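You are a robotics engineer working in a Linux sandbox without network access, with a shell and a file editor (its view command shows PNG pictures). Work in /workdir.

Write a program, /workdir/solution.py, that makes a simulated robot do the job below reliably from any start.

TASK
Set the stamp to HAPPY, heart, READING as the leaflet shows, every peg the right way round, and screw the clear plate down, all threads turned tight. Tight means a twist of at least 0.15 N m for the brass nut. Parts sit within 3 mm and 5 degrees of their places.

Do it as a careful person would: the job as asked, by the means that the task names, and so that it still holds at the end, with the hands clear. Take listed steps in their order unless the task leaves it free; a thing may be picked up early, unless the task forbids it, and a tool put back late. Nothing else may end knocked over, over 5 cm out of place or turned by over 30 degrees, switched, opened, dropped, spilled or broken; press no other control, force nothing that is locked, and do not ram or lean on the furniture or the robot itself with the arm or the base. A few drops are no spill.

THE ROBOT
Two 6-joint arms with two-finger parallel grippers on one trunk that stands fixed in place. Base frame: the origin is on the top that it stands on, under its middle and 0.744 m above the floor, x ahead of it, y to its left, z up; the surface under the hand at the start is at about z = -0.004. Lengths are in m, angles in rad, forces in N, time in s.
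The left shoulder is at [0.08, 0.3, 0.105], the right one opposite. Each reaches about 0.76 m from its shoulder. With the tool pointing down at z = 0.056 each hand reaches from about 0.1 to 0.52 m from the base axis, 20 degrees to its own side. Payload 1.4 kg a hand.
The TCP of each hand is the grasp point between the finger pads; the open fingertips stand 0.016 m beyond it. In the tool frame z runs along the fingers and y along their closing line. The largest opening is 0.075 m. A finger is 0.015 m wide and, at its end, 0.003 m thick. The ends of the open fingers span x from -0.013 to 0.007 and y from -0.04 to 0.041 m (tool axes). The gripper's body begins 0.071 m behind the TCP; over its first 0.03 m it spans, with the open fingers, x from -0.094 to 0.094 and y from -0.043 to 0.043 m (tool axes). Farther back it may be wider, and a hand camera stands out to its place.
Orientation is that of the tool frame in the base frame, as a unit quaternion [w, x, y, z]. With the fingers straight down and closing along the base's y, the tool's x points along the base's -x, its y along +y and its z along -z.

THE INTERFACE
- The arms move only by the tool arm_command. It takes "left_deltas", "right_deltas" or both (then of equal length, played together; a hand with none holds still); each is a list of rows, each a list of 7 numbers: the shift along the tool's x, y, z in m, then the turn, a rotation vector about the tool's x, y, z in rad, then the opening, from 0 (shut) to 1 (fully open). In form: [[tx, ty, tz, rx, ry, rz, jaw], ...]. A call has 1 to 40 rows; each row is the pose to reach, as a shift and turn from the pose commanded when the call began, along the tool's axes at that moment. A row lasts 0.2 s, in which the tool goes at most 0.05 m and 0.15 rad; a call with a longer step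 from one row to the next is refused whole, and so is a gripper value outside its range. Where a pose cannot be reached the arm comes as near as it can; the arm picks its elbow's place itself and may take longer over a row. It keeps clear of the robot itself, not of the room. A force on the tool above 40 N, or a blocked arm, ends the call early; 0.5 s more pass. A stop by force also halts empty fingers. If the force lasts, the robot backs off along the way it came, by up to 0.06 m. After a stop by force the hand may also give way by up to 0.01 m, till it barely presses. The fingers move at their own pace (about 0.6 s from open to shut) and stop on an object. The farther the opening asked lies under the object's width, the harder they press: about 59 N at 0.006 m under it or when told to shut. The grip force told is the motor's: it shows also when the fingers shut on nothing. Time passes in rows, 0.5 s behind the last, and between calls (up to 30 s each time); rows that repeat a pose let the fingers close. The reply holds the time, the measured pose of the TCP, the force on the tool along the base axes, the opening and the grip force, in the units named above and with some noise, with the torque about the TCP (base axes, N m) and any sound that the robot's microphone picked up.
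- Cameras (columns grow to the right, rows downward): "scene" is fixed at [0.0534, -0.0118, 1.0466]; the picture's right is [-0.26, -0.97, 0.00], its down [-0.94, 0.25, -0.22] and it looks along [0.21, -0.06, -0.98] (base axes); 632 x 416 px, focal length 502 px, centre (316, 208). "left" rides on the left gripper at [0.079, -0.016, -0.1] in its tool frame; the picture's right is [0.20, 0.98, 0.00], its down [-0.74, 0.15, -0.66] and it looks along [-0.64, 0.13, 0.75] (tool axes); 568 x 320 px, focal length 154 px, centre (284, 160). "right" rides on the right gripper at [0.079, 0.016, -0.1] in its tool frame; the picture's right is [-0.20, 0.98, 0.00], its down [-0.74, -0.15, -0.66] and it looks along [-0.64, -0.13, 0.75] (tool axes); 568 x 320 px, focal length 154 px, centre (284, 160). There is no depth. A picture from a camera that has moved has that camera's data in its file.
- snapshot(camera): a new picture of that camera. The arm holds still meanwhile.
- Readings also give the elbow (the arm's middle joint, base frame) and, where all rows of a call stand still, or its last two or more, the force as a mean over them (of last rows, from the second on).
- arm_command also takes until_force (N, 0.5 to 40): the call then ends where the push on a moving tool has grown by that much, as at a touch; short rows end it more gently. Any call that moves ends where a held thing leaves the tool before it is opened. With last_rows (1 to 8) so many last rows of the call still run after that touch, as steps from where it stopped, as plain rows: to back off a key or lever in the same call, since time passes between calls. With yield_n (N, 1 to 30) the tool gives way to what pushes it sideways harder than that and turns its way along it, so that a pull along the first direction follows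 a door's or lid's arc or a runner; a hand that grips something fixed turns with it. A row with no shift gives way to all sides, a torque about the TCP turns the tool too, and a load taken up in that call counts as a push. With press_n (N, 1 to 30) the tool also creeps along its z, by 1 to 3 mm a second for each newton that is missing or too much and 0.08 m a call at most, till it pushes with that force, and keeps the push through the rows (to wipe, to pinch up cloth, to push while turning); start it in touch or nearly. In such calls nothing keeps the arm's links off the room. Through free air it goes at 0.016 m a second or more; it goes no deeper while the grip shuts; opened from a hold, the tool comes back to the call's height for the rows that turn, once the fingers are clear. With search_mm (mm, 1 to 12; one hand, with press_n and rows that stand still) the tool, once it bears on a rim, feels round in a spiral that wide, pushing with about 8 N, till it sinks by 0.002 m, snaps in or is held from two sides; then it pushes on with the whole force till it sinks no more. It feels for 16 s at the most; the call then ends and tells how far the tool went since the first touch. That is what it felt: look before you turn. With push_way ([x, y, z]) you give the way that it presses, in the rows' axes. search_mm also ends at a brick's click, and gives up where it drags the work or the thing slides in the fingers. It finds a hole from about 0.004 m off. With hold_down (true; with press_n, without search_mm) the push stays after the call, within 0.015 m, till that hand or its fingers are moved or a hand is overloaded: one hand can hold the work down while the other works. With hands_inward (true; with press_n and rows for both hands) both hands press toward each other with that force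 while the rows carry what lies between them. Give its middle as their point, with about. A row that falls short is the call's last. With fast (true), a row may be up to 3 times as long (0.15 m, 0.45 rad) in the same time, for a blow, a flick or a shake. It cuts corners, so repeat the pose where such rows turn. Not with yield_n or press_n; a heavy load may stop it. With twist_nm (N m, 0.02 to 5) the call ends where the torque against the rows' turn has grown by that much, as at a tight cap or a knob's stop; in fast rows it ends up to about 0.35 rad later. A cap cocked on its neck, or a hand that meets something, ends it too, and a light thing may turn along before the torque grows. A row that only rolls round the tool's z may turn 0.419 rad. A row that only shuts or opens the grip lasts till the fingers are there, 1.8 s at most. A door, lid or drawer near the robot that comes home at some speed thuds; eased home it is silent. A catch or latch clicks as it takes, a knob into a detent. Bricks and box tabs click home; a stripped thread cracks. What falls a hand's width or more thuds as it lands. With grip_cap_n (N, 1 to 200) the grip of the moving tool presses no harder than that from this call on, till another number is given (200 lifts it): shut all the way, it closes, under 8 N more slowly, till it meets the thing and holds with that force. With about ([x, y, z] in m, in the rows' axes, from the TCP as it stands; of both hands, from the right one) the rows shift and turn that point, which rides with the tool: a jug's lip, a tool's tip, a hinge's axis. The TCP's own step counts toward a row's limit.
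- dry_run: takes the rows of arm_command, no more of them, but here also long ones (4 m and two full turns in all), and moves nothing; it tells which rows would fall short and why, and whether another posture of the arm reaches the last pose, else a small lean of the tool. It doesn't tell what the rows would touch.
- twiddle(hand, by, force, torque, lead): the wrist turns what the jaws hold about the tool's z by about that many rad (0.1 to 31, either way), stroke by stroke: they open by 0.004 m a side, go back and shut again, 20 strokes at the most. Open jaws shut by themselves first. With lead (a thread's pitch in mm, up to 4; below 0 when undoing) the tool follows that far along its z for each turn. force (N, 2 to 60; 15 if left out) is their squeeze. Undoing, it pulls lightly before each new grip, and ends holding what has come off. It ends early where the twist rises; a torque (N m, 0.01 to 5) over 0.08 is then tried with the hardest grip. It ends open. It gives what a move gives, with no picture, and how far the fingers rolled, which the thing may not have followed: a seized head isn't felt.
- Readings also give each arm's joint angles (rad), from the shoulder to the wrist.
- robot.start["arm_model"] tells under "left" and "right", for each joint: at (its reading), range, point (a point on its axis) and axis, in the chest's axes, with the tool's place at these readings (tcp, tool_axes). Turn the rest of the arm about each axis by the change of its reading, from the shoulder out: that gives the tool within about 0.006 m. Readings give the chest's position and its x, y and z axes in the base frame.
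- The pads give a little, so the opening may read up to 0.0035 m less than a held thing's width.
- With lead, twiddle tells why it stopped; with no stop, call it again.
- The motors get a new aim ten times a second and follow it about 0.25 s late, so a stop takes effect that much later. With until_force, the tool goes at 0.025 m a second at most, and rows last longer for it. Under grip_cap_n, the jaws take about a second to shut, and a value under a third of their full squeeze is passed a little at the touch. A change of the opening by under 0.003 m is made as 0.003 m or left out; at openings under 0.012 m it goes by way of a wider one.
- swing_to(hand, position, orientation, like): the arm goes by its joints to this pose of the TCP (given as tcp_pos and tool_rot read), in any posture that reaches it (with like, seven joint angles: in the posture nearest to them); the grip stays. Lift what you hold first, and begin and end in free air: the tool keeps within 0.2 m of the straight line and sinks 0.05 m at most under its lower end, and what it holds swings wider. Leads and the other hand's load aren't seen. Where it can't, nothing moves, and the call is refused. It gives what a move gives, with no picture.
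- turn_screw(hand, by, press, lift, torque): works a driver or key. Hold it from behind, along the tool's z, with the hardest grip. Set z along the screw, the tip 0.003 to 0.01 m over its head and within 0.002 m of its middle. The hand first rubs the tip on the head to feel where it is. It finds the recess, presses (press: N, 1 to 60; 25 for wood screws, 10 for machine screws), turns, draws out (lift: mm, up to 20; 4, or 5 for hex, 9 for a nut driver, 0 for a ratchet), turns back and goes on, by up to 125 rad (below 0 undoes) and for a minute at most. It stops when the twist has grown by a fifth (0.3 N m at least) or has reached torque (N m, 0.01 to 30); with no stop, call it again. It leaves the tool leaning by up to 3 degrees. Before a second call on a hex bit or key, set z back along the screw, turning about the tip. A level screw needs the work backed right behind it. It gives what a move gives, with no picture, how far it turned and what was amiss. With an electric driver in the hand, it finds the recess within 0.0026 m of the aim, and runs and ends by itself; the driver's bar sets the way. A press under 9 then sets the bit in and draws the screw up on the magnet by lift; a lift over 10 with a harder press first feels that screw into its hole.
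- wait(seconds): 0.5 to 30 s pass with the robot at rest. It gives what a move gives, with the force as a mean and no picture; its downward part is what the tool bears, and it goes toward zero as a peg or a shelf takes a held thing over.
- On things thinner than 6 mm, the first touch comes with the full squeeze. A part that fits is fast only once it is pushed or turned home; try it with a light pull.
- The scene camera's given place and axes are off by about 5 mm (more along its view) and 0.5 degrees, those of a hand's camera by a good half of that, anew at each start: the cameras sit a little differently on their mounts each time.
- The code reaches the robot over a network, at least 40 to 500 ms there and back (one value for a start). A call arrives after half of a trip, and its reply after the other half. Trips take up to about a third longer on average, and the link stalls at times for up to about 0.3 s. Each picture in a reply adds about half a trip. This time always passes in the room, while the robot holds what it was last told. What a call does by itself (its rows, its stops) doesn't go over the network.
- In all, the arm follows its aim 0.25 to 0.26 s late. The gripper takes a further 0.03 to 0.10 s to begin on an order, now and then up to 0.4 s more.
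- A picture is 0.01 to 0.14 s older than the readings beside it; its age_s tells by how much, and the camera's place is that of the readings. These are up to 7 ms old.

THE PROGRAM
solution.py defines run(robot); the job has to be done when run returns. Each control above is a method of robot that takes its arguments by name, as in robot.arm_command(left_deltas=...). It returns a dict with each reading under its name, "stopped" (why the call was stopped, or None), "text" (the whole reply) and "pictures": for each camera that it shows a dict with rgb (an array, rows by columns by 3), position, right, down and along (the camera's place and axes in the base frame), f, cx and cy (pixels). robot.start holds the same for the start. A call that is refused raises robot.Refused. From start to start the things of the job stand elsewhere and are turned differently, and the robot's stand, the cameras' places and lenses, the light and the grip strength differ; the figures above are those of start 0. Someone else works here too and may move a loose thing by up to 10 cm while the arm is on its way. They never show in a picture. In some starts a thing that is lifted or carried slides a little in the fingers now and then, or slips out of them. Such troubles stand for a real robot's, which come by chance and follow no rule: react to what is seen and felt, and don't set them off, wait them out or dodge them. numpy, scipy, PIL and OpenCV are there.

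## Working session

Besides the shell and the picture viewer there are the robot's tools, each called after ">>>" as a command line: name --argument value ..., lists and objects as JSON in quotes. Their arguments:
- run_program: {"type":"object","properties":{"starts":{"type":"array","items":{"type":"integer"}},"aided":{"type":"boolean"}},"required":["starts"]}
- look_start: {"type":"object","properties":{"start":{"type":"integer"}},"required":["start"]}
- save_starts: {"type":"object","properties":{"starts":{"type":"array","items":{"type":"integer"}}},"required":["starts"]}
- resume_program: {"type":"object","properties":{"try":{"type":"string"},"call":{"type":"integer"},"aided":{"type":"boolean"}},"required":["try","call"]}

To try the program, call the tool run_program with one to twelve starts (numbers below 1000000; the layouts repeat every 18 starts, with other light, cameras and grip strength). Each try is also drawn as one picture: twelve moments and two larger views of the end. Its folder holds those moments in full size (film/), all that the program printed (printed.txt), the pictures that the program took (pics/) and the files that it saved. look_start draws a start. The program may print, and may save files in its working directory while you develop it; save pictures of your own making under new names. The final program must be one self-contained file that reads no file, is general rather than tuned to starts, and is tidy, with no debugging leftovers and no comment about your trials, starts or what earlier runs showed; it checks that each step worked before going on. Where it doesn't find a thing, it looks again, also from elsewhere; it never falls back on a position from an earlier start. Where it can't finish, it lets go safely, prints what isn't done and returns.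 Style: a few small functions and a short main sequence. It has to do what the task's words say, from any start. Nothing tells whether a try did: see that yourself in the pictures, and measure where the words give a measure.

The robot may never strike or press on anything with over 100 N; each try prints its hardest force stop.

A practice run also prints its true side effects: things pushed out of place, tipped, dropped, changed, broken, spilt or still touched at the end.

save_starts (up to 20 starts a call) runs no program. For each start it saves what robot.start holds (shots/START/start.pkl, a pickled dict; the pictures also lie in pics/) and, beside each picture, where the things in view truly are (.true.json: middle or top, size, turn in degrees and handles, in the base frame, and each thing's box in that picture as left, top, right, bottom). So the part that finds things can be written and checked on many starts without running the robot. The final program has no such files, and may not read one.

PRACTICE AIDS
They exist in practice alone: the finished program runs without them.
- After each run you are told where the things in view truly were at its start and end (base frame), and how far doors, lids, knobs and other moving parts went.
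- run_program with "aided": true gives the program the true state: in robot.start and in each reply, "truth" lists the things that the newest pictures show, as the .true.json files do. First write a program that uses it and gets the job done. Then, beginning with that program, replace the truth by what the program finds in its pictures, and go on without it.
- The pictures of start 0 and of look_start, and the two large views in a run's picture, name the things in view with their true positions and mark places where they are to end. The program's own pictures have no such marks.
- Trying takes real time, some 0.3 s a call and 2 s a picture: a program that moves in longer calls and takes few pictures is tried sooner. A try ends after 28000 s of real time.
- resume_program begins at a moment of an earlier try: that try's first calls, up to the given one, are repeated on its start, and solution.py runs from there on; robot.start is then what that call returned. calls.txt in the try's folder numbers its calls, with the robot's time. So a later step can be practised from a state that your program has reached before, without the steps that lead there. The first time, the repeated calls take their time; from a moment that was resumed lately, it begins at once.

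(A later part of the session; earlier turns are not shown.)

```bash
cd /workdir && ls . dev src && wc -l src/*.py && cat src/00_head.py src/05_shapes.py src/10_arm.py
```

```text
.:
__pycache__
cache
dev
mont.py
pics
runs
shots
solution.py
src
start0
up.py
v

dev:
b1.py
b10.py
b11.py
b2.py
b3.py
b4.py
b5.py
b6.py
b7.py
b8.py
b9.py
c0.py
c1.py
c2.py
c3.py
c4.py
c5.py
c6.py
c7.py
c8.py
cams004.pkl
d1.py
d2.py
d3.py
d4.py
d5.py
data.py
e1.py
e2.py
ed.py
edge.py
env.py
exp_base.py
f1.py
f2.py
f3.py
f4.py
f5.py
g.py
hook.py
j.sh
kin.py
mk.sh
n.sh
par.sh
re.sh
rp.py
rs.sh
t0.py
t1.py
t2.py
t3.py
vis.py
x0.py
x1.py
x2.py
x3.py
x4.py

src:
00_head.py
05_shapes.py
10_arm.py
20_view.py
25_labels.py
30_fit.py
35_search.py
40_table.py
45_plan.py
50_hand.py
60_job.py
   78 src/00_head.py
  150 src/05_shapes.py
  224 src/10_arm.py
   86 src/20_view.py
  173 src/25_labels.py
  106 src/30_fit.py
  138 src/35_search.py
  203 src/40_table.py
  144 src/45_plan.py
  231 src/50_hand.py
  147 src/60_job.py
 1680 total
"""Sets the letter stamp to HAPPY, heart, READING and screws its clear plate down.

The hands first film the table, which calibrates both arms and maps the things on it.
Each part is then carried to its place, guided and checked by the hand's camera.
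After any surprise the table is filmed again and the work goes on from what is seen.
"""
from contextlib import suppress
from functools import cached_property, lru_cache, partial
from itertools import product
from types import SimpleNamespace

import cv2
import numpy as np
from numpy.linalg import inv, norm, solve
from scipy.optimize import linear_sum_assignment
from scipy.spatial.distance import cdist
from scipy.spatial.transform import Rotation

MM = 0.001
DICE = np.random.default_rng(0)


class Trouble(Exception):
    """A step did not go as planned."""


# ---------------------------------------------------------------- geometry

def pose(shift=(0, 0, 0), turn=(0, 0, 0)):
    """The 4 x 4 pose for a shift and a rotation vector, or a stack of them."""
    shift, turn = np.broadcast_arrays(np.asarray(shift, float), np.asarray(turn, float))
    angle = norm(turn, axis=-1)[..., None, None] + 1e-12
    K = np.zeros(turn.shape + (3,))
    K[..., [2, 0, 1], [1, 2, 0]] = turn
    K = (K - np.swapaxes(K, -1, -2)) / angle
    T = np.zeros(turn.shape[:-1] + (4, 4)) + np.eye(4)
    T[..., :3, :3] += np.sin(angle) * K + (1 - np.cos(angle)) * K @ K
    T[..., :3, 3] = shift
    return T


def turned(axis, angle):
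    return pose(turn=np.multiply.outer(angle, np.eye(3)["xyz".index(axis)]))


def shifted(axis, length):
    return pose(np.multiply.outer(length, np.eye(3)["xyz".index(axis)]))


def turn_of(T):
    return Rotation.from_matrix(T[..., :3, :3]).as_rotvec()


def frame(axes, origin):
    return pose(origin, turn_of(np.transpose(axes)))


def apply(T, points):
    """Points carried by a pose; a stack of poses gives a stack of point lists."""
    moved = np.asarray(points) @ np.swapaxes(T[..., :3, :3], -1, -2)
    return moved + (T[:3, 3] if T.ndim == 2 else T[..., None, :3, 3])


def gap(A, B):
    """The distance and the angle between two poses."""
    return norm(A[:3, 3] - B[:3, 3]), norm(turn_of(inv(A) @ B))


def between(A, B, count):
    D = inv(A) @ B
    share = np.linspace(0, 1, count + 1)[1:, None]
    return A @ pose(share * D[:3, 3], share * turn_of(D))


def heading(T):
    return np.arctan2(T[1, 0], T[0, 0])


# ---------------------------------------------------------------- shapes, in mm at their usual size

SQUARE = np.array([[-0.5, -0.5], [0.5, -0.5], [0.5, 0.5], [-0.5, 0.5]])
CUBE = np.array(list(product((-1, 1), repeat=3)))
HEAD, PEG_LENGTH, LABEL_LEVEL = 18 * MM, 43 * MM, 47 * MM
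MAT_TOP, RACK_TOP, HOLDER_TOP = 6 * MM, 17 * MM, 22 * MM
ROWS = (["H", "A", "P", "P", "Y", "heart"], list("READING"))
SOCKETS = [(name, (i - (len(row) - 1) / 2) * 20.6, y) for row, y in zip(ROWS, (18.5, -18.5)) for i, name in enumerate(row)]
STUDS, THREAD_START, THREAD_TURNS = (-88.5, 88.5), 48, 5.5
SNUG, TIGHT = 0.08, 0.21


def line(a, b, count):
    """Sample points along an edge, each with the edge's direction."""
    along = np.subtract(b, a)
    share = (np.arange(count)[:, None] + 0.8) / (count + 0.6)
    return np.c_[(a + share * along) * MM, [along / norm(along)] * count]


def rectangle(x, y, z, length, width, count):
    corners = np.c_[SQUARE * [length, width] + [x, y], [z] * 4]
    return [line(a, b, count) for a, b in zip(corners, np.roll(corners, 1, 0))]


def prism(top, bottom, length, width, count):
    """The upright and the lower edges of a block."""
    posts = [line([*corner, top], [*corner, bottom], 5) for corner in SQUARE * [length, width]]
    return posts + rectangle(0, 0, bottom, length, width, count)


def circle(x, z, radius, count):
    t = np.arange(count) * 2 * np.pi / count
    return [np.c_[np.c_[x + radius * np.cos(t), radius * np.sin(t), z + 0 * t] * MM, -np.sin(t), np.cos(t), 0 * t]]


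class Shape:
    """Edges to see and blocks (x, y, top, length, width, height) to avoid, from the middle of the top.

    A part is pinched across its width, at a depth under its top, from one of its sides.
    """

    def __init__(self, name, edges, blocks, clear_blocks=(), width=0, depth=0, sides=2):
        self.name, self.edges, self.opaque = name, np.vstack(edges), [True] * len(blocks) + [False] * len(clear_blocks)
        blocks = np.array([*blocks, *clear_blocks])
        self.width, self.depth, self.sides = width * MM, depth * MM, sides
        self.halves = blocks[:, 3:] * MM / 2
        self.middles = blocks[:, :3] * MM - self.halves * [0, 0, 1]


PEG = Shape("peg", rectangle(0, 0, 0, 18, 18, 4) + prism(0, -22, 18, 18, 4) + prism(-22, -41, 14.2, 14.2, 3),
            [(0, 0, 0, 18, 18, 22), (0, 0, -22, 14.2, 14.2, 21)], width=18, depth=10, sides=4)
HOLDER, FULL_HOLDER = (
    Shape("holder", sum((rectangle(x, y, z, side, side, 2) for _, x, y in SOCKETS), rectangle(0, 0, 0, 212, 78.2, 20)),
          [(0, 0, 0, 212, 78, 22)] + [(x, 0, 44, 8, 8, 44) for x in STUDS]) for z, side in ((0, 14.8), (22, 17.8)))
RACKS = [Shape("rack", rectangle(0, 0, 0, 128, 138, 16), [(0, 0, 0, 128, 138, 11), (x, 4.7, -11, 246, 256, 6), *fittings])
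         for x, fittings in [(-46, [(-124.3, y, 0, 60, 8, 11) for y in (71, -60.7)]),
                             (46, [(117.5, y, 3, 6, 6, 14) for y in (44.5, -36.5)])]]
PLATE = Shape("plate", rectangle(0, 0, 0, 101, 13, 10) + prism(0, -22, 101, 13, 10),
              [(0, 0, 0, 101, 13, 22)], [(0, 0, -22, 208, 58, 8)], width=13, depth=11)
NUT = Shape("nut", circle(0, 0, 12.3, 24) + circle(0, 0, 3, 8) + circle(0, -9, 12.3, 24),
            [(0, 0, 0, 17.3, 17.3, 9), (0, 0, 0, 23, 9, 9), (0, 0, 0, 9, 23, 9), (0, 0, -9, 10, 10, 5)],
            width=24.5, depth=4, sides=24)
LEAFLET = Shape("leaflet", [line([0, -210, 0], [0, 210, 0], 40)] + [line([0, y, 0], [30, y, 0], 5) for y in (-210, 210)],
                [(150, 0, 0, 304, 450, 200)])


# A finger's sections along the tool's z: how far back it reaches along x, and how thick it is.
FINGER = np.array([(16.5, -6, 2.5), (0, -20, 5.5), (-15, -35, 9), (-40, -63, 18), (-53, -97, 24), (-70, -97, 25)])


def wires(corners, count):
    """Points along the twelve edges of a six-sided body."""
    return np.vstack([np.linspace(corners[i], corners[i + bit], count) for bit in (1, 2, 4) for i in range(8) if not i & bit])


def hand_parts(opening):
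    """The corners of the hand's convex parts in the tool's frame, the camera last."""
    sections = np.array([[(x, y, z) for x in (back, 7.3) for y in (0, thick)] for z, back, thick in FINGER]) * MM
    pieces = np.hstack([sections[1:], sections[:-1]]) + [0, opening / 2, 0]
    blocks = [([53, 44, 16], [-44, 0, -76]), ([30, 30, 35], [-44, 0, -125]), ([17, 32, 19], [85, 0, -112])]
    return [*pieces, *(pieces * [1, -1, 1])] + [(CUBE * half + middle) * MM for half, middle in blocks]


class Thing:
    """A shape somewhere on the table or in a hand."""

    def __init__(self, shape, T, size=1.0, name=None):
        self.shape, self.T, self.size, self.name = shape, T, size, name or shape.name
        self.seated, self.turns, self.twists = False, 0, [0.05] * 3
        self.expect(T, [0.01, 0.01, 0.01, 0.02, 0.02, 0.3])

    def expect(self, T, give, axes=np.eye(4), growth=1e-6):
        """Sets where a fit expects the thing, and how far it may shift and turn along these axes."""
        self.prior = SimpleNamespace(T=T, give=np.r_[give, growth], axes=axes[:3, :3], size=self.size)

    def place(self, points):
        return apply(self.T, self.size * np.asarray(points))

    @property
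    def middle(self):
        return self.place(self.shape.middles[0])

    @property
    def upright(self):
        return self.T[2, 2] > 0.9

    @property
    def hull(self):
        """Points all over its blocks, in its own frame."""
        return self.size * np.vstack([wires(middle + CUBE * half, 3 + int(half.max() / 0.01))
                                      for middle, half in zip(self.shape.middles, self.shape.halves)])

    def cuts(self, things):
        """Whether its main block reaches well into one of these things."""
        into, half = blocks_of(things)
        core = self.place(self.shape.middles[0] + 0.6 * CUBE * self.shape.halves[0])
        return (abs(apply(into, core)) < half[:, None]).all(-1).any()


class Relief:
    """The height of some things over each spot of the table."""

    CELL, LOW, SIZE = 2 * MM, np.array([-0.3, -1.1]), np.array([650, 1100])

    def __init__(self, things):
        self.maps = {0: np.zeros(self.SIZE, np.float32)}
        for into, half in zip(*blocks_of(things)):
            corners = np.array(self.cells(apply(inv(into), CUBE * half)))
            window = tuple(map(slice, corners.min(1), corners.max(1) + 1))
            start = (self.LOW + np.dstack(np.mgrid[window]) * self.CELL) @ into[:3, :2].T + into[:3, 3]
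            enter, leave = np.sort([(side * half - start) / (into[:3, 2] + 1e-9) for side in (-1, 1)], 0)
            top = leave.min(-1) * (enter.max(-1) < leave.min(-1))
            self.maps[0][window] = np.maximum(self.maps[0][window], top)

    def cells(self, points):
        return tuple(np.moveaxis(np.clip(np.int32((points[..., :2] - self.LOW) / self.CELL + 0.5), 0, self.SIZE - 1), -1, 0))

    def at(self, points, within=0):
        """The greatest height within so many millimetres of each point."""
        if within not in self.maps:
            self.maps[within] = cv2.dilate(self.maps[0], cv2.getStructuringElement(cv2.MORPH_ELLIPSE, (within + 1,) * 2))
        return self.maps[within][self.cells(points)]


def blocks_of(things):
    """The maps into the things' blocks, and the blocks' half sides."""
    return (inv(np.vstack([thing.T @ pose(thing.size * thing.shape.middles) for thing in things])),
            np.vstack([thing.size * thing.shape.halves for thing in things]))


# ---------------------------------------------------------------- the arms

JOINT_AXES = np.eye(3)[[2, 1, 1, 1, 0, 2]]
FULL_OPENING = 0.075
STIFFNESS = np.repeat([80, 10], 3)
TREMOR = np.array([5.5, 15, -11.5, 10, 9, 7]) * 1e-3
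# Rows: the base's pose, joint zeros, sag under weight, backlash, the camera's mount.
USUAL_ERRORS = np.array([[0, 0, 0.004, 0, -0.01, 0], [0] * 6, [0, -0.02, 0.02, -0.12, -0.13, 0],
                         [-0.0026, -0.0009, -0.0003, -0.0014, -0.0014, -0.0007], [0] * 6])
ERROR_SPREAD = np.array([[0.01, 0.005, 0.01, 0.005, 0.01, 1e-5], [0.015] * 3 + [0.06] * 3, [0.05] * 6,
                         [0.001] * 6, [0.004] * 3 + [0.005] * 3])


class Arm:
    """One arm with its hand: kinematics, calibration and moves in the table's frame."""

    def __init__(self, robot, side):
        self.robot, self.side, self.outward = robot, side, 1 if side == "left" else -1
        model, chest = robot.start["arm_model"][side], np.array(robot.start["chest position"])
        point, axis, at, span = (np.delete(model[key], 2, 0) for key in ("point", "axis", "at", "range"))
        base = np.r_[point[0, :2], point[1, 2]]
        wrist = point[4] + axis[4] * (axis[4] @ (point[5] - point[4]))
        self.links = norm(np.diff([base, *point[1:4], wrist], axis=0), axis=1)
        self.tip = np.dot(model["tool_axes"], model["tcp"] - wrist)
        self.base = pose(base + chest)
        tool = frame(model["tool_axes"], model["tcp"] + chest)
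        self.mount = inv(tool) @ camera_pose(robot.start["pictures"][side])
        self.motors = self.order = self.ik(inv(self.base) @ tool)
        sense = np.sign([a @ F[:3, :3] @ b for a, F, b in zip(axis, self.frames(self.motors), JOINT_AXES)])
        self.low, self.high = np.sort(sense * (span.T - at), 0) + self.motors
        self.errors = USUAL_ERRORS.copy()
        self.way, self.opening = np.zeros(6), FULL_OPENING
        self.reply, self.in_step = robot.start, False

    def frames(self, q):
        """The frames of the six joints and of the tool, from the arm's base."""
        steps = np.zeros((6, 3))
        steps[[1, 2, 3, 4], [0, 2, 2, 2]] = self.links
        joints = pose(steps, np.asarray(q)[..., None] * JOINT_AXES)
        frames = [joints[..., 0, :, :]]
        for i in range(1, 6):
            frames.append(frames[-1] @ joints[..., i, :, :])
        return frames + [frames[-1] @ pose(self.tip)]

    def ik(self, T):
        offset, upper, fore, drop = self.links
        x, y, z = np.moveaxis(T[..., :3, 3] - T[..., :3, :3] @ self.tip, -1, 0)
        swivel = np.arctan2(y, x)
        R = turned("z", -swivel) @ T
        pitch = np.arctan2(R[..., 0, 2], R[..., 2, 2]) % (2 * np.pi)
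        x, z = np.hypot(x, y) - offset - drop * np.sin(pitch), z - drop * np.cos(pitch)
        with np.errstate(invalid="ignore"):
            elbow = np.arccos((x * x + z * z - upper ** 2 - fore ** 2) / (2 * upper * fore))
            swing = np.arcsin(-R[..., 1, 2])
        shoulder = np.arctan2(x, z) - np.arctan2(fore * np.sin(elbow), upper + fore * np.cos(elbow))
        roll = np.arctan2(R[..., 1, 0], R[..., 1, 1])
        return np.stack([swivel, shoulder, elbow, pitch - shoulder - elbow, swing, roll], -1)

    def levers(self, q, back=0):
        """The torque on each joint from an upward push on the tool, so far behind its grasp point."""
        *joints, tool = self.frames(q)
        point = tool[..., :3, 3] - back * tool[..., :3, 2]
        return np.stack([np.cross(F[..., :3, :3] @ a, point - F[..., :3, 3])[..., 2] for F, a in zip(joints, JOINT_AXES)], -1)

    def bend(self, q, errors):
        """How far the links stand from the angles that the motors tell."""
        return errors[..., 1, :] + errors[..., 2, :] * self.levers(q, 0.1)

    def tool_at(self, q, errors=None):
        errors = self.errors if errors is None else errors
        foot = self.base @ pose(errors[..., 0, :3], errors[..., 0, 3:])
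        return foot @ self.frames(q + self.bend(q, errors))[-1]

    def joints_for(self, T):
        q = self.ik(inv(self.base @ pose(self.errors[0, :3], self.errors[0, 3:])) @ T)
        return q - self.bend(q - self.bend(q, self.errors), self.errors)

    def slack(self, q):
        """How far a posture stays from the joints' limits and from a stretched elbow."""
        low = self.low + [0, 0, 0.45, 0, 0, 0]
        return np.nan_to_num(np.minimum(q - low, self.high - q).min(-1), nan=-1)

    @property
    def q(self):
        return self.motors + self.errors[3] * self.way

    @property
    def tool(self):
        return self.tool_at(self.q)

    @property
    def width(self):
        return self.reply[self.side + "_grip_width"]

    @property
    def twist(self):
        """The torque that resists a clockwise turn about the vertical."""
        return self.reply[self.side + "_ft_torque"][2]

    def note(self, told):
        motors = self.ik(inv(self.base) @ told)
        self.way = np.clip(self.way + (motors - self.motors) / np.maximum(-self.errors[3], 0.002), -1, 1)
        self.motors = motors

    def call(self, control, **arguments):
        try:
            self.reply = getattr(self.robot, control)(**arguments)
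        except self.robot.Refused as refusal:
            raise Trouble(f"the {self.side} arm refused a move: {refusal}")
        w, *xyz = self.reply[self.side + "_tool_rot"]
        self.note(pose(self.reply[self.side + "_tcp_pos"], Rotation.from_quat([*xyz, w]).as_rotvec()))
        if "short" in self.reply["text"]: note("SHORT", self.reply["text"][:200], self.reply["text"][-300:]) #DEV
        if self.reply["stopped"]:
            self.in_step = False
        return self.reply

    def get_in_step(self):
        """Makes the commanded pose known, since rows count from it."""
        if not self.in_step:
            self.order = np.clip(self.motors, self.low + 0.03, self.high - 0.03)
            T = self.base @ self.frames(self.order)[-1]
            *xyz, w = Rotation.from_matrix(T[:3, :3]).as_quat().tolist()
            reply = self.call("swing_to", hand=self.side, position=T[:3, 3].tolist(), orientation=[w, *xyz])
            self.in_step = not reply["stopped"]

    def rows(self, orders):
        D = inv(self.frames(self.order)[-1]) @ self.frames(np.array(orders[:40]))[-1]
        return np.c_[D[:, :3, 3], turn_of(D), [self.opening / FULL_OPENING] * len(D)]

    def allows(self, path):
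        """Whether the arm would keep clear of the robot itself along these postures."""
        orders = np.vstack([np.linspace(a, b, 6)[1:] for a, b in zip([self.order, *path], path)])
        with suppress(self.robot.Refused):
            return "short" not in self.robot.dry_run(**{self.side + "_deltas": self.rows(orders).tolist()})["text"]

    def send(self, orders, **options):
        """Plays joint orders as rows; tells why the arm stopped early, if it did."""
        while len(orders):
            rows = self.rows(orders)
            rows = rows[np.maximum.accumulate(norm(rows[:, 3:6], axis=1)) < 2.8]
            self.order, orders = orders[len(rows) - 1], orders[len(rows):]
            stopped = self.call("arm_command", **{self.side + "_deltas": rows.tolist()}, **options)["stopped"]
            if stopped:
                return stopped

    def follow(self, path, pace=0.04, exact=False):
        """Moves through joint postures. An exact move trembles a little, which frees the joints of their friction."""
        if (self.slack(np.array(path)) < 0).any():
            raise Trouble(f"a pose is out of the {self.side} arm's reach")
        self.get_in_step()
        orders = [self.order]
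        for goal in path:
            way = self.frames(np.linspace(orders[-1], goal, 9))[-1][:, :3, 3]
            rows = max(8 * norm(np.diff(way, axis=0), axis=1).max() / pace, self.sweep(goal - orders[-1]) / (0.06 if exact else 0.14))
            orders += list(np.linspace(orders[-1], goal, int(rows) + 2)[1:])
        strength = np.r_[[1.5] * (len(orders) - 1), np.linspace(1.8, 0.7, 11), 0] if exact else np.zeros(len(orders))
        tremor = np.outer(strength * (-1) ** np.arange(len(strength)), TREMOR)
        orders = (orders[1:] + orders[-1:] * 12)[:len(tremor)] + tremor
        stopped = self.send(np.clip(orders, self.low + 0.005, self.high - 0.005))
        if stopped:
            raise Trouble(f"the {self.side} arm was stopped: {stopped}")

    def bearing_down(self, path, force):
        """Orders that lead the soft joints along a path, against their friction and with this downward push."""
        return path - force * self.levers(path) / STIFFNESS + abs(TREMOR) * np.tanh(np.gradient(path, axis=0) / 0.001)

    @staticmethod
    def sweep(step):
        """A bound on how far the tool turns in a step of the joints."""
        return abs(step[0]) + np.hypot(step[4], abs(step[1:4].sum()) + abs(step[5]))

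    def grip(self, opening, force=200):
        self.get_in_step()
        self.opening = opening
        self.send([self.order] * 2, grip_cap_n=force)

    def look(self):
        picture = self.robot.snapshot(camera=self.side)["pictures"][self.side]
        self.note(camera_pose(picture) @ inv(self.mount))
        return View(self, picture)

    def posture(self, swivel, reach, height, pitch=0, swing=0, roll=0):
        """Joints for a wrist at this reach and height, swivelled toward the arm's own side."""
        wrist = turned("z", swivel * self.outward) @ shifted("x", reach) @ shifted("z", height)
        return self.ik(wrist @ turned("y", np.pi - pitch) @ turned("x", swing) @ turned("z", roll) @ pose(self.tip))

    @cached_property
    def parked(self):
        return self.posture(0.9, 0.28, 0.2, 0.15)

    @cached_property
    def lookouts(self):
        """Varied postures that keep the hand well above the table and off the camera's pole."""
        spans = [(-1.35, 0.9), (0.18, 0.47), (0.13, 0.2), (-0.15, 0.6), (-0.6, 0.6), (-1.9, 1.9)]
        q = self.posture(*DICE.uniform(*np.transpose(spans), (5000, 6)).T)
        q = q[self.slack(q) > 0.06]
        x, y, z = apply(self.tool_at(q), np.vstack(hand_parts(FULL_OPENING))).T
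        return q[((z > 0.1) & (x < 0.42 + 0.4 * z) & (np.hypot(x, y) > 0.08) & (x > 0)).all(0)]

    def views_of(self, targets, count):
        """The lookouts that together see these points best from all sides, in a short order."""
        cameras = self.tool_at(self.lookouts) @ self.mount
        x, y, z = np.moveaxis(apply(inv(cameras), targets), -1, 0)
        ray = cameras[:, None, :3, 3] - targets
        worth = (abs(x) < 1.6 * z) * (y > -0.9 * z) * (y < -0.3 * z) * ray[..., 2] / norm(ray, axis=-1) ** 4
        side = np.arctan2(ray[..., 1], ray[..., 0]) // (np.pi / 2) % 4
        worth = worth[..., None] * (0.05 + (side[..., None] == np.arange(4)))
        worth *= DICE.uniform(0.7, 1, (len(worth), 1, 1))
        chosen = []
        for _ in range(count):
            gain = np.log(20 + worth[chosen].sum(0) + worth).sum((1, 2))
            gain[chosen] = 0
            chosen.append(gain.argmax())
        tour = [self.q]
        while chosen:
            chosen.sort(key=lambda i: -norm((self.lookouts[i] - tour[-1]) * [2, 1, 1, 1, 1, 1]))
            tour.append(self.lookouts[chosen.pop()])
        return tour[1:]


def camera_pose(picture):
    return frame([picture["right"], picture["down"], picture["along"]], picture["position"])
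```

```bash
cd /workdir && cat src/40_table.py src/45_plan.py
```

```text
# ---------------------------------------------------------------- mapping the table

FLAT = [0.02, 0.02, 0.0007, 0.002, 0.002, 0.1]
# A shape, how many there are, the least score, how far off a hint may be, and its ways to rest: levels, tilt, turns.
SOUGHT = [
    (PEG, 18, 0.6, [0.001, 0.001, 0.002, 0.02, 0.02, 0.1], [((43, 49), (0, 0, 0), 0.25)]),
    (PLATE, 1, 0.56, [0.003, 0.003, 0.004, 0.15, 0.1, 0.04], [((31, 37, 43, 48, 74), (0, 0, 0), 0.5), ((39,), (0.33, 0, 0), 1)]),
    (NUT, 2, 0.8, [0.002, 0.002, 0.003, 0.2, 0.2, 1e-4], [((13, 19, 66), (0, 0, 0), 0.01), ((15, 21), (0, 0.68, 0), 1)]),
    (PEG, 18, 0.58, [0.002, 0.002, 0.002, 0.1, 0.1, 0.08], [((9, 15, 26, 31), (0, np.pi / 2, 0), 1)]),
]


def grid(xs, ys, z):
    return np.array(list(product(xs, ys, [z])))


def levelled(T, level):
    return pose([*T[:2, 3], level], [0, 0, heading(T)])


def film(arm, targets, count):
    views = []
    for q in arm.views_of(targets, count):
        arm.follow([q])
        views.append(arm.look())
    arm.follow([arm.parked])
    return views


def work_area(left, right):
    """Points all over the mats of the two racks, and round them."""
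    x, y, _ = left.middle - right.middle
    half = np.hypot(x, y) / 2 + 0.2
    return apply(pose((left.middle + right.middle) / 2, [0, 0, np.arctan2(-x, y)]),
                 grid(np.linspace(-0.19, 0.19, 8), np.linspace(-half, half, 17), 0.015))


def calibrate_on_labels(views):
    fits = [fit for view in views for fit in view.labels]
    single = [fit for fit in fits if fit.name not in ("A", "P")]
    for some, spread, tolerances in (single, 0.06, (300, 100, 30)), (fits, 0.02, (30,)), (fits, 0.008, ()):
        pegs, sights = pegs_from(some, spread)
        for peg in pegs:
            peg.expect(peg.T, [0.1, 0.1, 0.004, 0.02, 0.02, 1], growth=0.1)
        adjust(sights, tolerances + (10, 5, 3, 2), (Thing, View, Arm))
    if len(pegs) < 5:
        raise Trouble("too few labels were seen")
    return pegs, sights


def find_fixtures(edges, size, floor):
    """The holder and the two racks, on a table at this level."""
    holder = edges.find(HOLDER, size, shifted("z", floor + HOLDER_TOP * size), 1, 1)
    racks = edges.find(RACKS[0], size, pose([0, 0, floor + RACK_TOP * size], [0, 0, -np.pi]), 2, 0.5)
    if len(holder + racks) < 3:
        raise Trouble("the holder or a rack was not found")
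    racks.sort(key=lambda found: -found[1][1, 3])
    fixtures = [Thing(shape, T, size) for shape, (_, T) in zip([HOLDER, *RACKS], holder + racks)]
    for thing, level in zip(fixtures, (HOLDER_TOP, RACK_TOP, RACK_TOP)):
        thing.expect(levelled(thing.T, level * size), FLAT, growth=0.03)
    return fixtures


def calibrate(views, area):
    """Corrects both arms' errors so that the table is the level 0; gives the holder and the racks."""
    pegs, sights = calibrate_on_labels(views)
    size = np.median([peg.size for peg in pegs])
    fixtures = find_fixtures(EdgeMap(views, area.min(0), area.max(0)), size, LABEL_LEVEL - 0.0485 * size)
    for peg in pegs:
        peg.expect(peg.T, [0.1, 0.1, 0.1, 0.02, 0.02, 1], growth=0.1)
    for reach in 3, 2, 1.5:
        outlines = [edge_sight(view, thing, pegs, reach) for thing in fixtures for view in best_views(thing, views, 24)]
        adjust(sights + outlines, (3, 2), (Thing, View, Arm))
    if min(agreement(thing, best_views(thing, views), pegs)[0] for thing in fixtures) < 0.45:
        raise Trouble("the pictures don't agree on the holder and the racks")
    return fixtures


class Table:
    """What stands where on the table, as last seen."""

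    def __init__(self, arms):
        self.arms, self.things, self.setbacks = arms, [], 0

    def trunk(self, berth):
        """The arms' feet and columns and the camera's pole, widened by so many millimetres."""
        blocks = [(*arm.base[:2, 3] / MM, *block) for arm in self.arms for block in ((7, 76, 224), (500, 76, 76))]
        blocks = np.array(blocks + [(0, 0, 900, 56, 56), (20, 0, 20, 96, 96)]) + np.multiply(berth, [0, 0, 1, 2, 2])
        return Thing(Shape("trunk", [[]], np.c_[blocks, blocks[:, 2]]), np.eye(4))

    def all(self, shape):
        return [thing for thing in self.things if thing.shape is shape]

    def loose(self, shape):
        return [thing for thing in self.all(shape) if not thing.seated]

    @property
    def holder(self):
        return self.things[0]

    def relief(self, without=None, berth=26):
        return Relief([self.trunk(berth)] + [thing for thing in self.things if thing is not without])

    def seats(self, x, y, top, ways):
        """The poses of a part whose top is at this point of the holder, in mm, in so many equal ways."""
        return self.holder.T @ pose(np.array([x, y, top]) * MM * self.size) @ turned("z", np.arange(ways) * 2 * np.pi / ways)

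    def move(self, thing, T):
        """Notes a thing's new pose; what sits in the holder goes with it."""
        for part in self.things:
            if part.seated and thing is self.holder:
                part.T = T @ inv(thing.T) @ part.T
        thing.T = T

    def survey(self):
        """Films the table with both hands and maps it; the first film also calibrates the arms."""
        views = self.film(self.area, 20) if self.things else self.first_films()
        self.map(views)
        if self.doubts:
            self.map(views + self.film(np.array(self.doubts), 9), thorough=True)

    def first_films(self):
        views, self.area = [], grid(np.linspace(0.1, 0.55, 9), np.linspace(-0.65, 0.65, 25), 0.025)
        for arm in self.arms:
            arm.errors = USUAL_ERRORS.copy()
        for count in 12 + 3 * self.setbacks, 16:
            views += self.film(self.area, count)
            fixtures = calibrate(views, self.area)
            self.area = work_area(*fixtures[1:])
        self.things = fixtures
        return views

    def film(self, targets, count):
        return [view for arm in self.arms for view in film(arm, targets, count)]

    def map(self, views, thorough=False):
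        edges = EdgeMap(views, self.area.min(0) - 0.08, self.area.max(0) + [0.2, 0.08, 0])
        known, seated = self.loose(PEG), [thing for thing in self.things if thing.seated]
        self.things, self.size, self.doubts = self.things[:3] + seated, self.holder.size, []
        for thing in self.things[:3]:
            self.find_again(thing, edges, views, known + seated)
        foot = turned("z", -np.pi / 5) @ turned("y", np.radians(-64))
        self.things += [Thing(LEAFLET, T) for _, T in edges.find(LEAFLET, 1, foot, 1, 0.2)]
        for shape, most, least, give, rests in SOUGHT:
            edges.explain(self.things)
            least -= 0.02 * (2 * thorough + min(self.setbacks, 3)) * (shape is not PEG)
            hints = [hint for levels, tilt, turns in rests for level in levels
                     for hint in edges.find(shape, self.size, pose([0, 0, level * MM * self.size], tilt), 25, turns)]
            fits = self.examine(shape, hints, least, give, views)
            for score, thing in fits:
                if score > least and len(self.all(shape)) < most and not thing.cuts(self.things):
                    self.things.append(thing)
                    thing.score = score #DEV
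            if len(self.all(shape)) < most and rests is not SOUGHT[0][-1]:
                self.doubts += [thing.middle for _, thing in fits if not thing.cuts(self.things)]
            for score, thing in fits: #DEV
                if not thing.cuts(self.things): note('rejected', shape.name, round(score, 2), thing.T[:3, 3]); break #DEV
        for peg in self.loose(PEG):
            peg.scores = glyph_scores(peg, best_views(peg, views, 8), self.things) * peg.upright + self.hunch(peg, known)
        self.name_pegs()

    def find_again(self, thing, edges, views, pegs):
        """Follows the holder or a rack, which may have been shifted a little."""
        rest = pose([0, 0, thing.T[2, 3]], [0, 0, heading(thing.T) - np.pi / 3])
        poses = [thing.T] + [T for _, T in edges.find(thing.shape, thing.size, rest, 6, 1 / 3) if gap(T, thing.T)[0] < 0.2]
        trials = [Thing(thing.shape, T, thing.size) for T in poses]
        for trial in trials:
            trial.expect(trial.T, FLAT)
        self.move(thing, max(trials, key=lambda trial: refine(trial, best_views(trial, views), pegs)).T)

    def examine(self, shape, hints, least, give, views):
        """Fits a shape at the likeliest hints; gives the fits with their scores, best first."""
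        fits = []
        for hint, T in sorted(hints, key=lambda hint: -hint[0]):
            thing = Thing(shape, T, self.size)
            sure = [other for score, other in fits if score > least + 0.12]
            tries = sum(norm(other.middle - thing.middle) < 0.025 for _, other in fits if other not in sure)
            if hint > 0.25 * least and len(fits) < len(sure) + 10 and tries < 3 and not thing.cuts(self.things + sure):
                thing.expect(T, give, T)
                near = best_views(thing, views, 10)
                search(thing, partial(agreement, thing, near, self.things + sure), 2 if give[3] < 0.05 else 10)
                score = hint / 2 + refine(thing, near, self.things + sure)
                fits.append((score + (0.35 * hole_darkness(thing, near) if shape is NUT else 0), thing))
        return sorted(fits, key=lambda fit: -fit[0])

    def hunch(self, peg, known):
        """A small lead for the letters of the nearer rack, and for the name that a peg had at this place."""
        left, right = (norm(rack.middle - peg.middle) for rack in self.things[1:3])
        before = [other.name for other in known if norm(other.middle - peg.middle) < 8 * MM]
        return np.array([[0.12 * ((name < "L") == (left < right)) + 0.3 * (name in before)] for name in NAMES])

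    def name_pegs(self):
        """Shares the set's letters out among the pegs, and turns each peg's frame the way its letter reads."""
        pegs = self.all(PEG)
        kinds = [NAMES.index(name) for name in [*NAMES, "A", "P"]]
        worth = np.reshape([peg.scores.max(1)[kinds] for peg in pegs], (-1, len(kinds)))
        for i, j in zip(*linear_sum_assignment(worth, maximize=True)):
            peg = pegs[i]
            peg.name = NAMES[kinds[j]]
            quarters = peg.scores[kinds[j], :2 if peg.name in SAME_UPSIDE_DOWN else 4].argmax()
            peg.T, peg.scores = peg.T @ turned("z", quarters * np.pi / 2), np.roll(peg.scores, -quarters, 1)


# ---------------------------------------------------------------- planning

PINCH = np.array([0.6, 0, 9.8]) * MM


@lru_cache
def hand_points(opening):
    return np.unique(np.vstack([wires(part, 7) for part in hand_parts(opening)]).round(4), axis=0)


def grasp_on(shape, side, tilt):
    return shifted("z", -shape.depth) @ turned("z", side) @ turned("y", np.pi + tilt) @ pose(-PINCH)


@lru_cache
def grasps_of(shape):
    """Tool poses in a part's frame, each with a cost for its awkwardness."""
    tilts = np.radians(np.arange(-120, 121, 15) if shape is PEG else [-40, -25, -12, 0, 12, 25] + [40] * (shape is NUT))
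    ways = product(range(shape.sides), tilts, (0, 4 * MM), (0, 6 * MM))
    side, tilt, back, down = np.transpose([way for way in ways if not way[3] or abs(way[1]) > 0.75])
    grasps = shifted("z", -down) @ grasp_on(shape, side * 2 * np.pi / shape.sides, tilt) @ shifted("z", -back)
    return grasps, 0.1 * abs(tilt) + 40 * back + 10 * down


def opening_for(thing):
    return round(thing.size * thing.shape.width + 11 * MM, 3)


def above(tool):
    """The pose from which the tool comes down to this one."""
    return shifted("z", np.clip(0.11 - tool[..., 2, 3], 0.02, 0.047)) @ tool


def stance_costs(arm, tools, opening, relief):
    """How awkward each tool pose is; endless where it can't be reached from above without touching something."""
    slack = np.minimum(*(arm.slack(arm.joints_for(T)) for T in (tools, above(tools))))
    costs = np.where(slack > 0.05, 2 * np.maximum(0.15 - slack, 0) + 1 + tools[:, 2, 2], np.inf)
    outline, reached = hand_points(opening), np.flatnonzero(slack > 0.05)
    for some in np.array_split(reached, len(reached) // 500 + 1):
        tips, body = (apply(tools[some], outline[(outline[:, 2] > -16 * MM) == front]) for front in (True, False))
        tight, crowded, blocked = ((points[..., 2] < relief.at(points, within) + over * MM).any(1)
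                                   for points, within, over in ((tips, 2, 1), (tips, 6, 1), (body, 8, 5)))
        costs[some] += np.where(tight | blocked, np.inf, 0.3 * crowded)
    return costs


def free_places(table, thing, relief, samples=2000):
    """Poses in which a part can be set down on flat, open ground between the racks' outer edges."""
    rests = [np.eye(4)] if thing.upright or thing.shape is not PEG else [np.eye(4), nearest_lying(thing.T)]
    places, middle = [], table.area.mean(0)
    for rest, _ in product(rests, range(samples)):
        spot = middle + (DICE.choice(table.area) - middle) * [0.9, 0.7, 0] + DICE.uniform(-0.03, 0.03, 3)
        T = pose(spot * [1, 1, 0], [0, 0, DICE.uniform(-np.pi, np.pi)]) @ rest
        hull = apply(T, thing.hull)
        rim = hull + 10 * MM * np.sign(hull - hull.mean(0))
        level = relief.at(rim, 20 if thing.shape is PEG else 10).max()
        if level < min(relief.at(rim).min() + 1.5 * MM, 10 * MM):
            places.append(shifted("z", level - hull[:, 2].min()) @ T)
    return places


def nearest_lying(T):
    return max(turned("y", np.pi / 2) @ turned("z", np.arange(4) * np.pi / 2), key=lambda rest: rest[2, :3] @ T[2, :3])


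def spare_place(table, arm, thing, grasp):
    """The best place to set down a part that is held in this grasp."""
    relief = table.relief(without=thing)
    places = np.reshape(free_places(table, thing, relief), (-1, 4, 4))
    costs = stance_costs(arm, places @ grasp, opening_for(thing), relief) + 2 * norm(places[:, :3, 3] - table.holder.middle, axis=1)
    if not np.isfinite(costs).any():
        raise Trouble(f"there is no room for the {thing.name}")
    return places[costs.argmin()]


def grasp_costs(table, thing, places, relief):
    """How awkward it is to hold a part in each of these places, with each arm and each grasp."""
    grasps, awkward = grasps_of(thing.shape)
    tools = places[:, None] @ grasps
    steep, costs = tools[..., 2, 2] < -0.45, np.full((len(places), len(table.arms), len(grasps)), np.inf)
    for k, arm in enumerate(table.arms):
        costs[:, k][steep] = stance_costs(arm, tools[steep], opening_for(thing), relief)
    return costs + awkward


def moves(table, thing, goals):
    """First legs of a part's ways to a goal, best first: the arm, the grasp, the place, and whether it is the last leg.

    Without goals, any place where the part stands upright will do.
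    """
    relief, grasps = table.relief(without=thing), grasps_of(thing.shape)[0]
    here = np.min([grasp_costs(table, thing, thing.T[None], table.relief(thing, berth))[0] + 0.08 * (26 - berth)
                   for berth in (26, 17, 8, 0)], 0)
    here += DICE.uniform(0, 0.01 + 0.3 * table.setbacks, here.shape)
    for samples, limit in (0, 1), (900, np.inf), (4000, np.inf):
        places = np.reshape([*goals, *free_places(table, thing, relief, samples)], (-1, 4, 4))
        if len(places):
            costs, stop = grasp_costs(table, thing, places, relief), np.arange(len(places)) >= len(goals)
            costs[stop] += norm(places[stop, :3, 3] - table.holder.middle, axis=1)[:, None, None]
            costs[~stop] += 4 * (1 + grasps[:, 2, 2])
            final = ~stop if len(goals) else places[:, 2, 2] > 0.9
            rest = np.where(final, 0, np.inf)[:, None, None]
            for _ in range(3):
                rest = np.minimum(rest, 1 + (costs + (costs + rest).min(0)).min((1, 2), keepdims=True))
            total, best = here + (costs + rest).min(0), (costs + rest).argmin(0)
            for k, g in sorted(np.argwhere(total < limit), key=lambda way: total[tuple(way)]):
                note('plan', thing.name, table.arms[k].side, 'cost', round(here[k, g], 2), round(total[k, g], 2), 'tilt', np.degrees(np.arcsin(grasps[g, 2, 0])).round(), final[best[k, g]]) #DEV
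                yield table.arms[k], grasps[g], places[best[k, g]], final[best[k, g]]


def best_stroke(table, nut):
    """The arm, the first grasp and the angle for the best clockwise stroke on a nut that sits on its stud."""
    relief, strokes, step = table.relief(without=nut), [], np.pi / 30
    for arm, tilt in product(table.arms, np.radians([0, -6, 6, -12, 12, -18, 18])):
        grasps = shifted("z", 2.5 * MM) @ grasp_on(NUT, -step * np.arange(120), tilt)
        costs = stance_costs(arm, nut.T @ grasps, opening_for(nut), relief)
        for run in np.split(np.arange(120), np.flatnonzero(~np.isfinite(costs))):
            run = run[max(2, (len(run) - 32) // 2):-1][:33]
            if len(run) > 2:
                strokes.append((np.log(len(run)) - 8 * abs(tilt), arm, grasps[run[0]], step * (len(run) - 1)))
    if not strokes:
        raise Trouble("there is no room to turn the nut")
    return max(strokes, key=lambda stroke: stroke[0] + DICE.uniform(0, 0.2 * table.setbacks))[1:]


def route(arm, end, points, relief):
    """Joint postures that lead to the end with these points of the hand well clear of everything."""
    def cost(path):
        postures = np.vstack([np.linspace(a, b, 30) for a, b in zip(path, path[1:])])
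        spots = apply(arm.tool_at(postures), points)
        lack = np.clip(relief.at(spots, 16) + 0.025 - spots[..., 2], 0, 0.05).max(1)
        return lack.sum() + 0.02 * len(path) - 0.01 * (path[0][1] + path[-1][1]) + 99 * (arm.slack(postures).min() < 0.01)

    def lifted(q, lift):
        return q - np.eye(6)[1] * min(lift / norm(arm.frames(q)[-1][:2, 3]), 0.5) * (arm.tool_at(q)[2, 3] < 0.14)

    def tucked(q):
        return arm.posture(q[0] * arm.outward, 0.3, 0.2, 0.15, 0, q[5])

    paths = [[lifted(arm.order, lift), *map(tucked, via), lifted(end, lift)]
             for via in ([], [arm.order, end]) for lift in (0.03, 0.05, 0.07, 0.1, 0.13)]
    return [*min(paths, key=cost), end]
```

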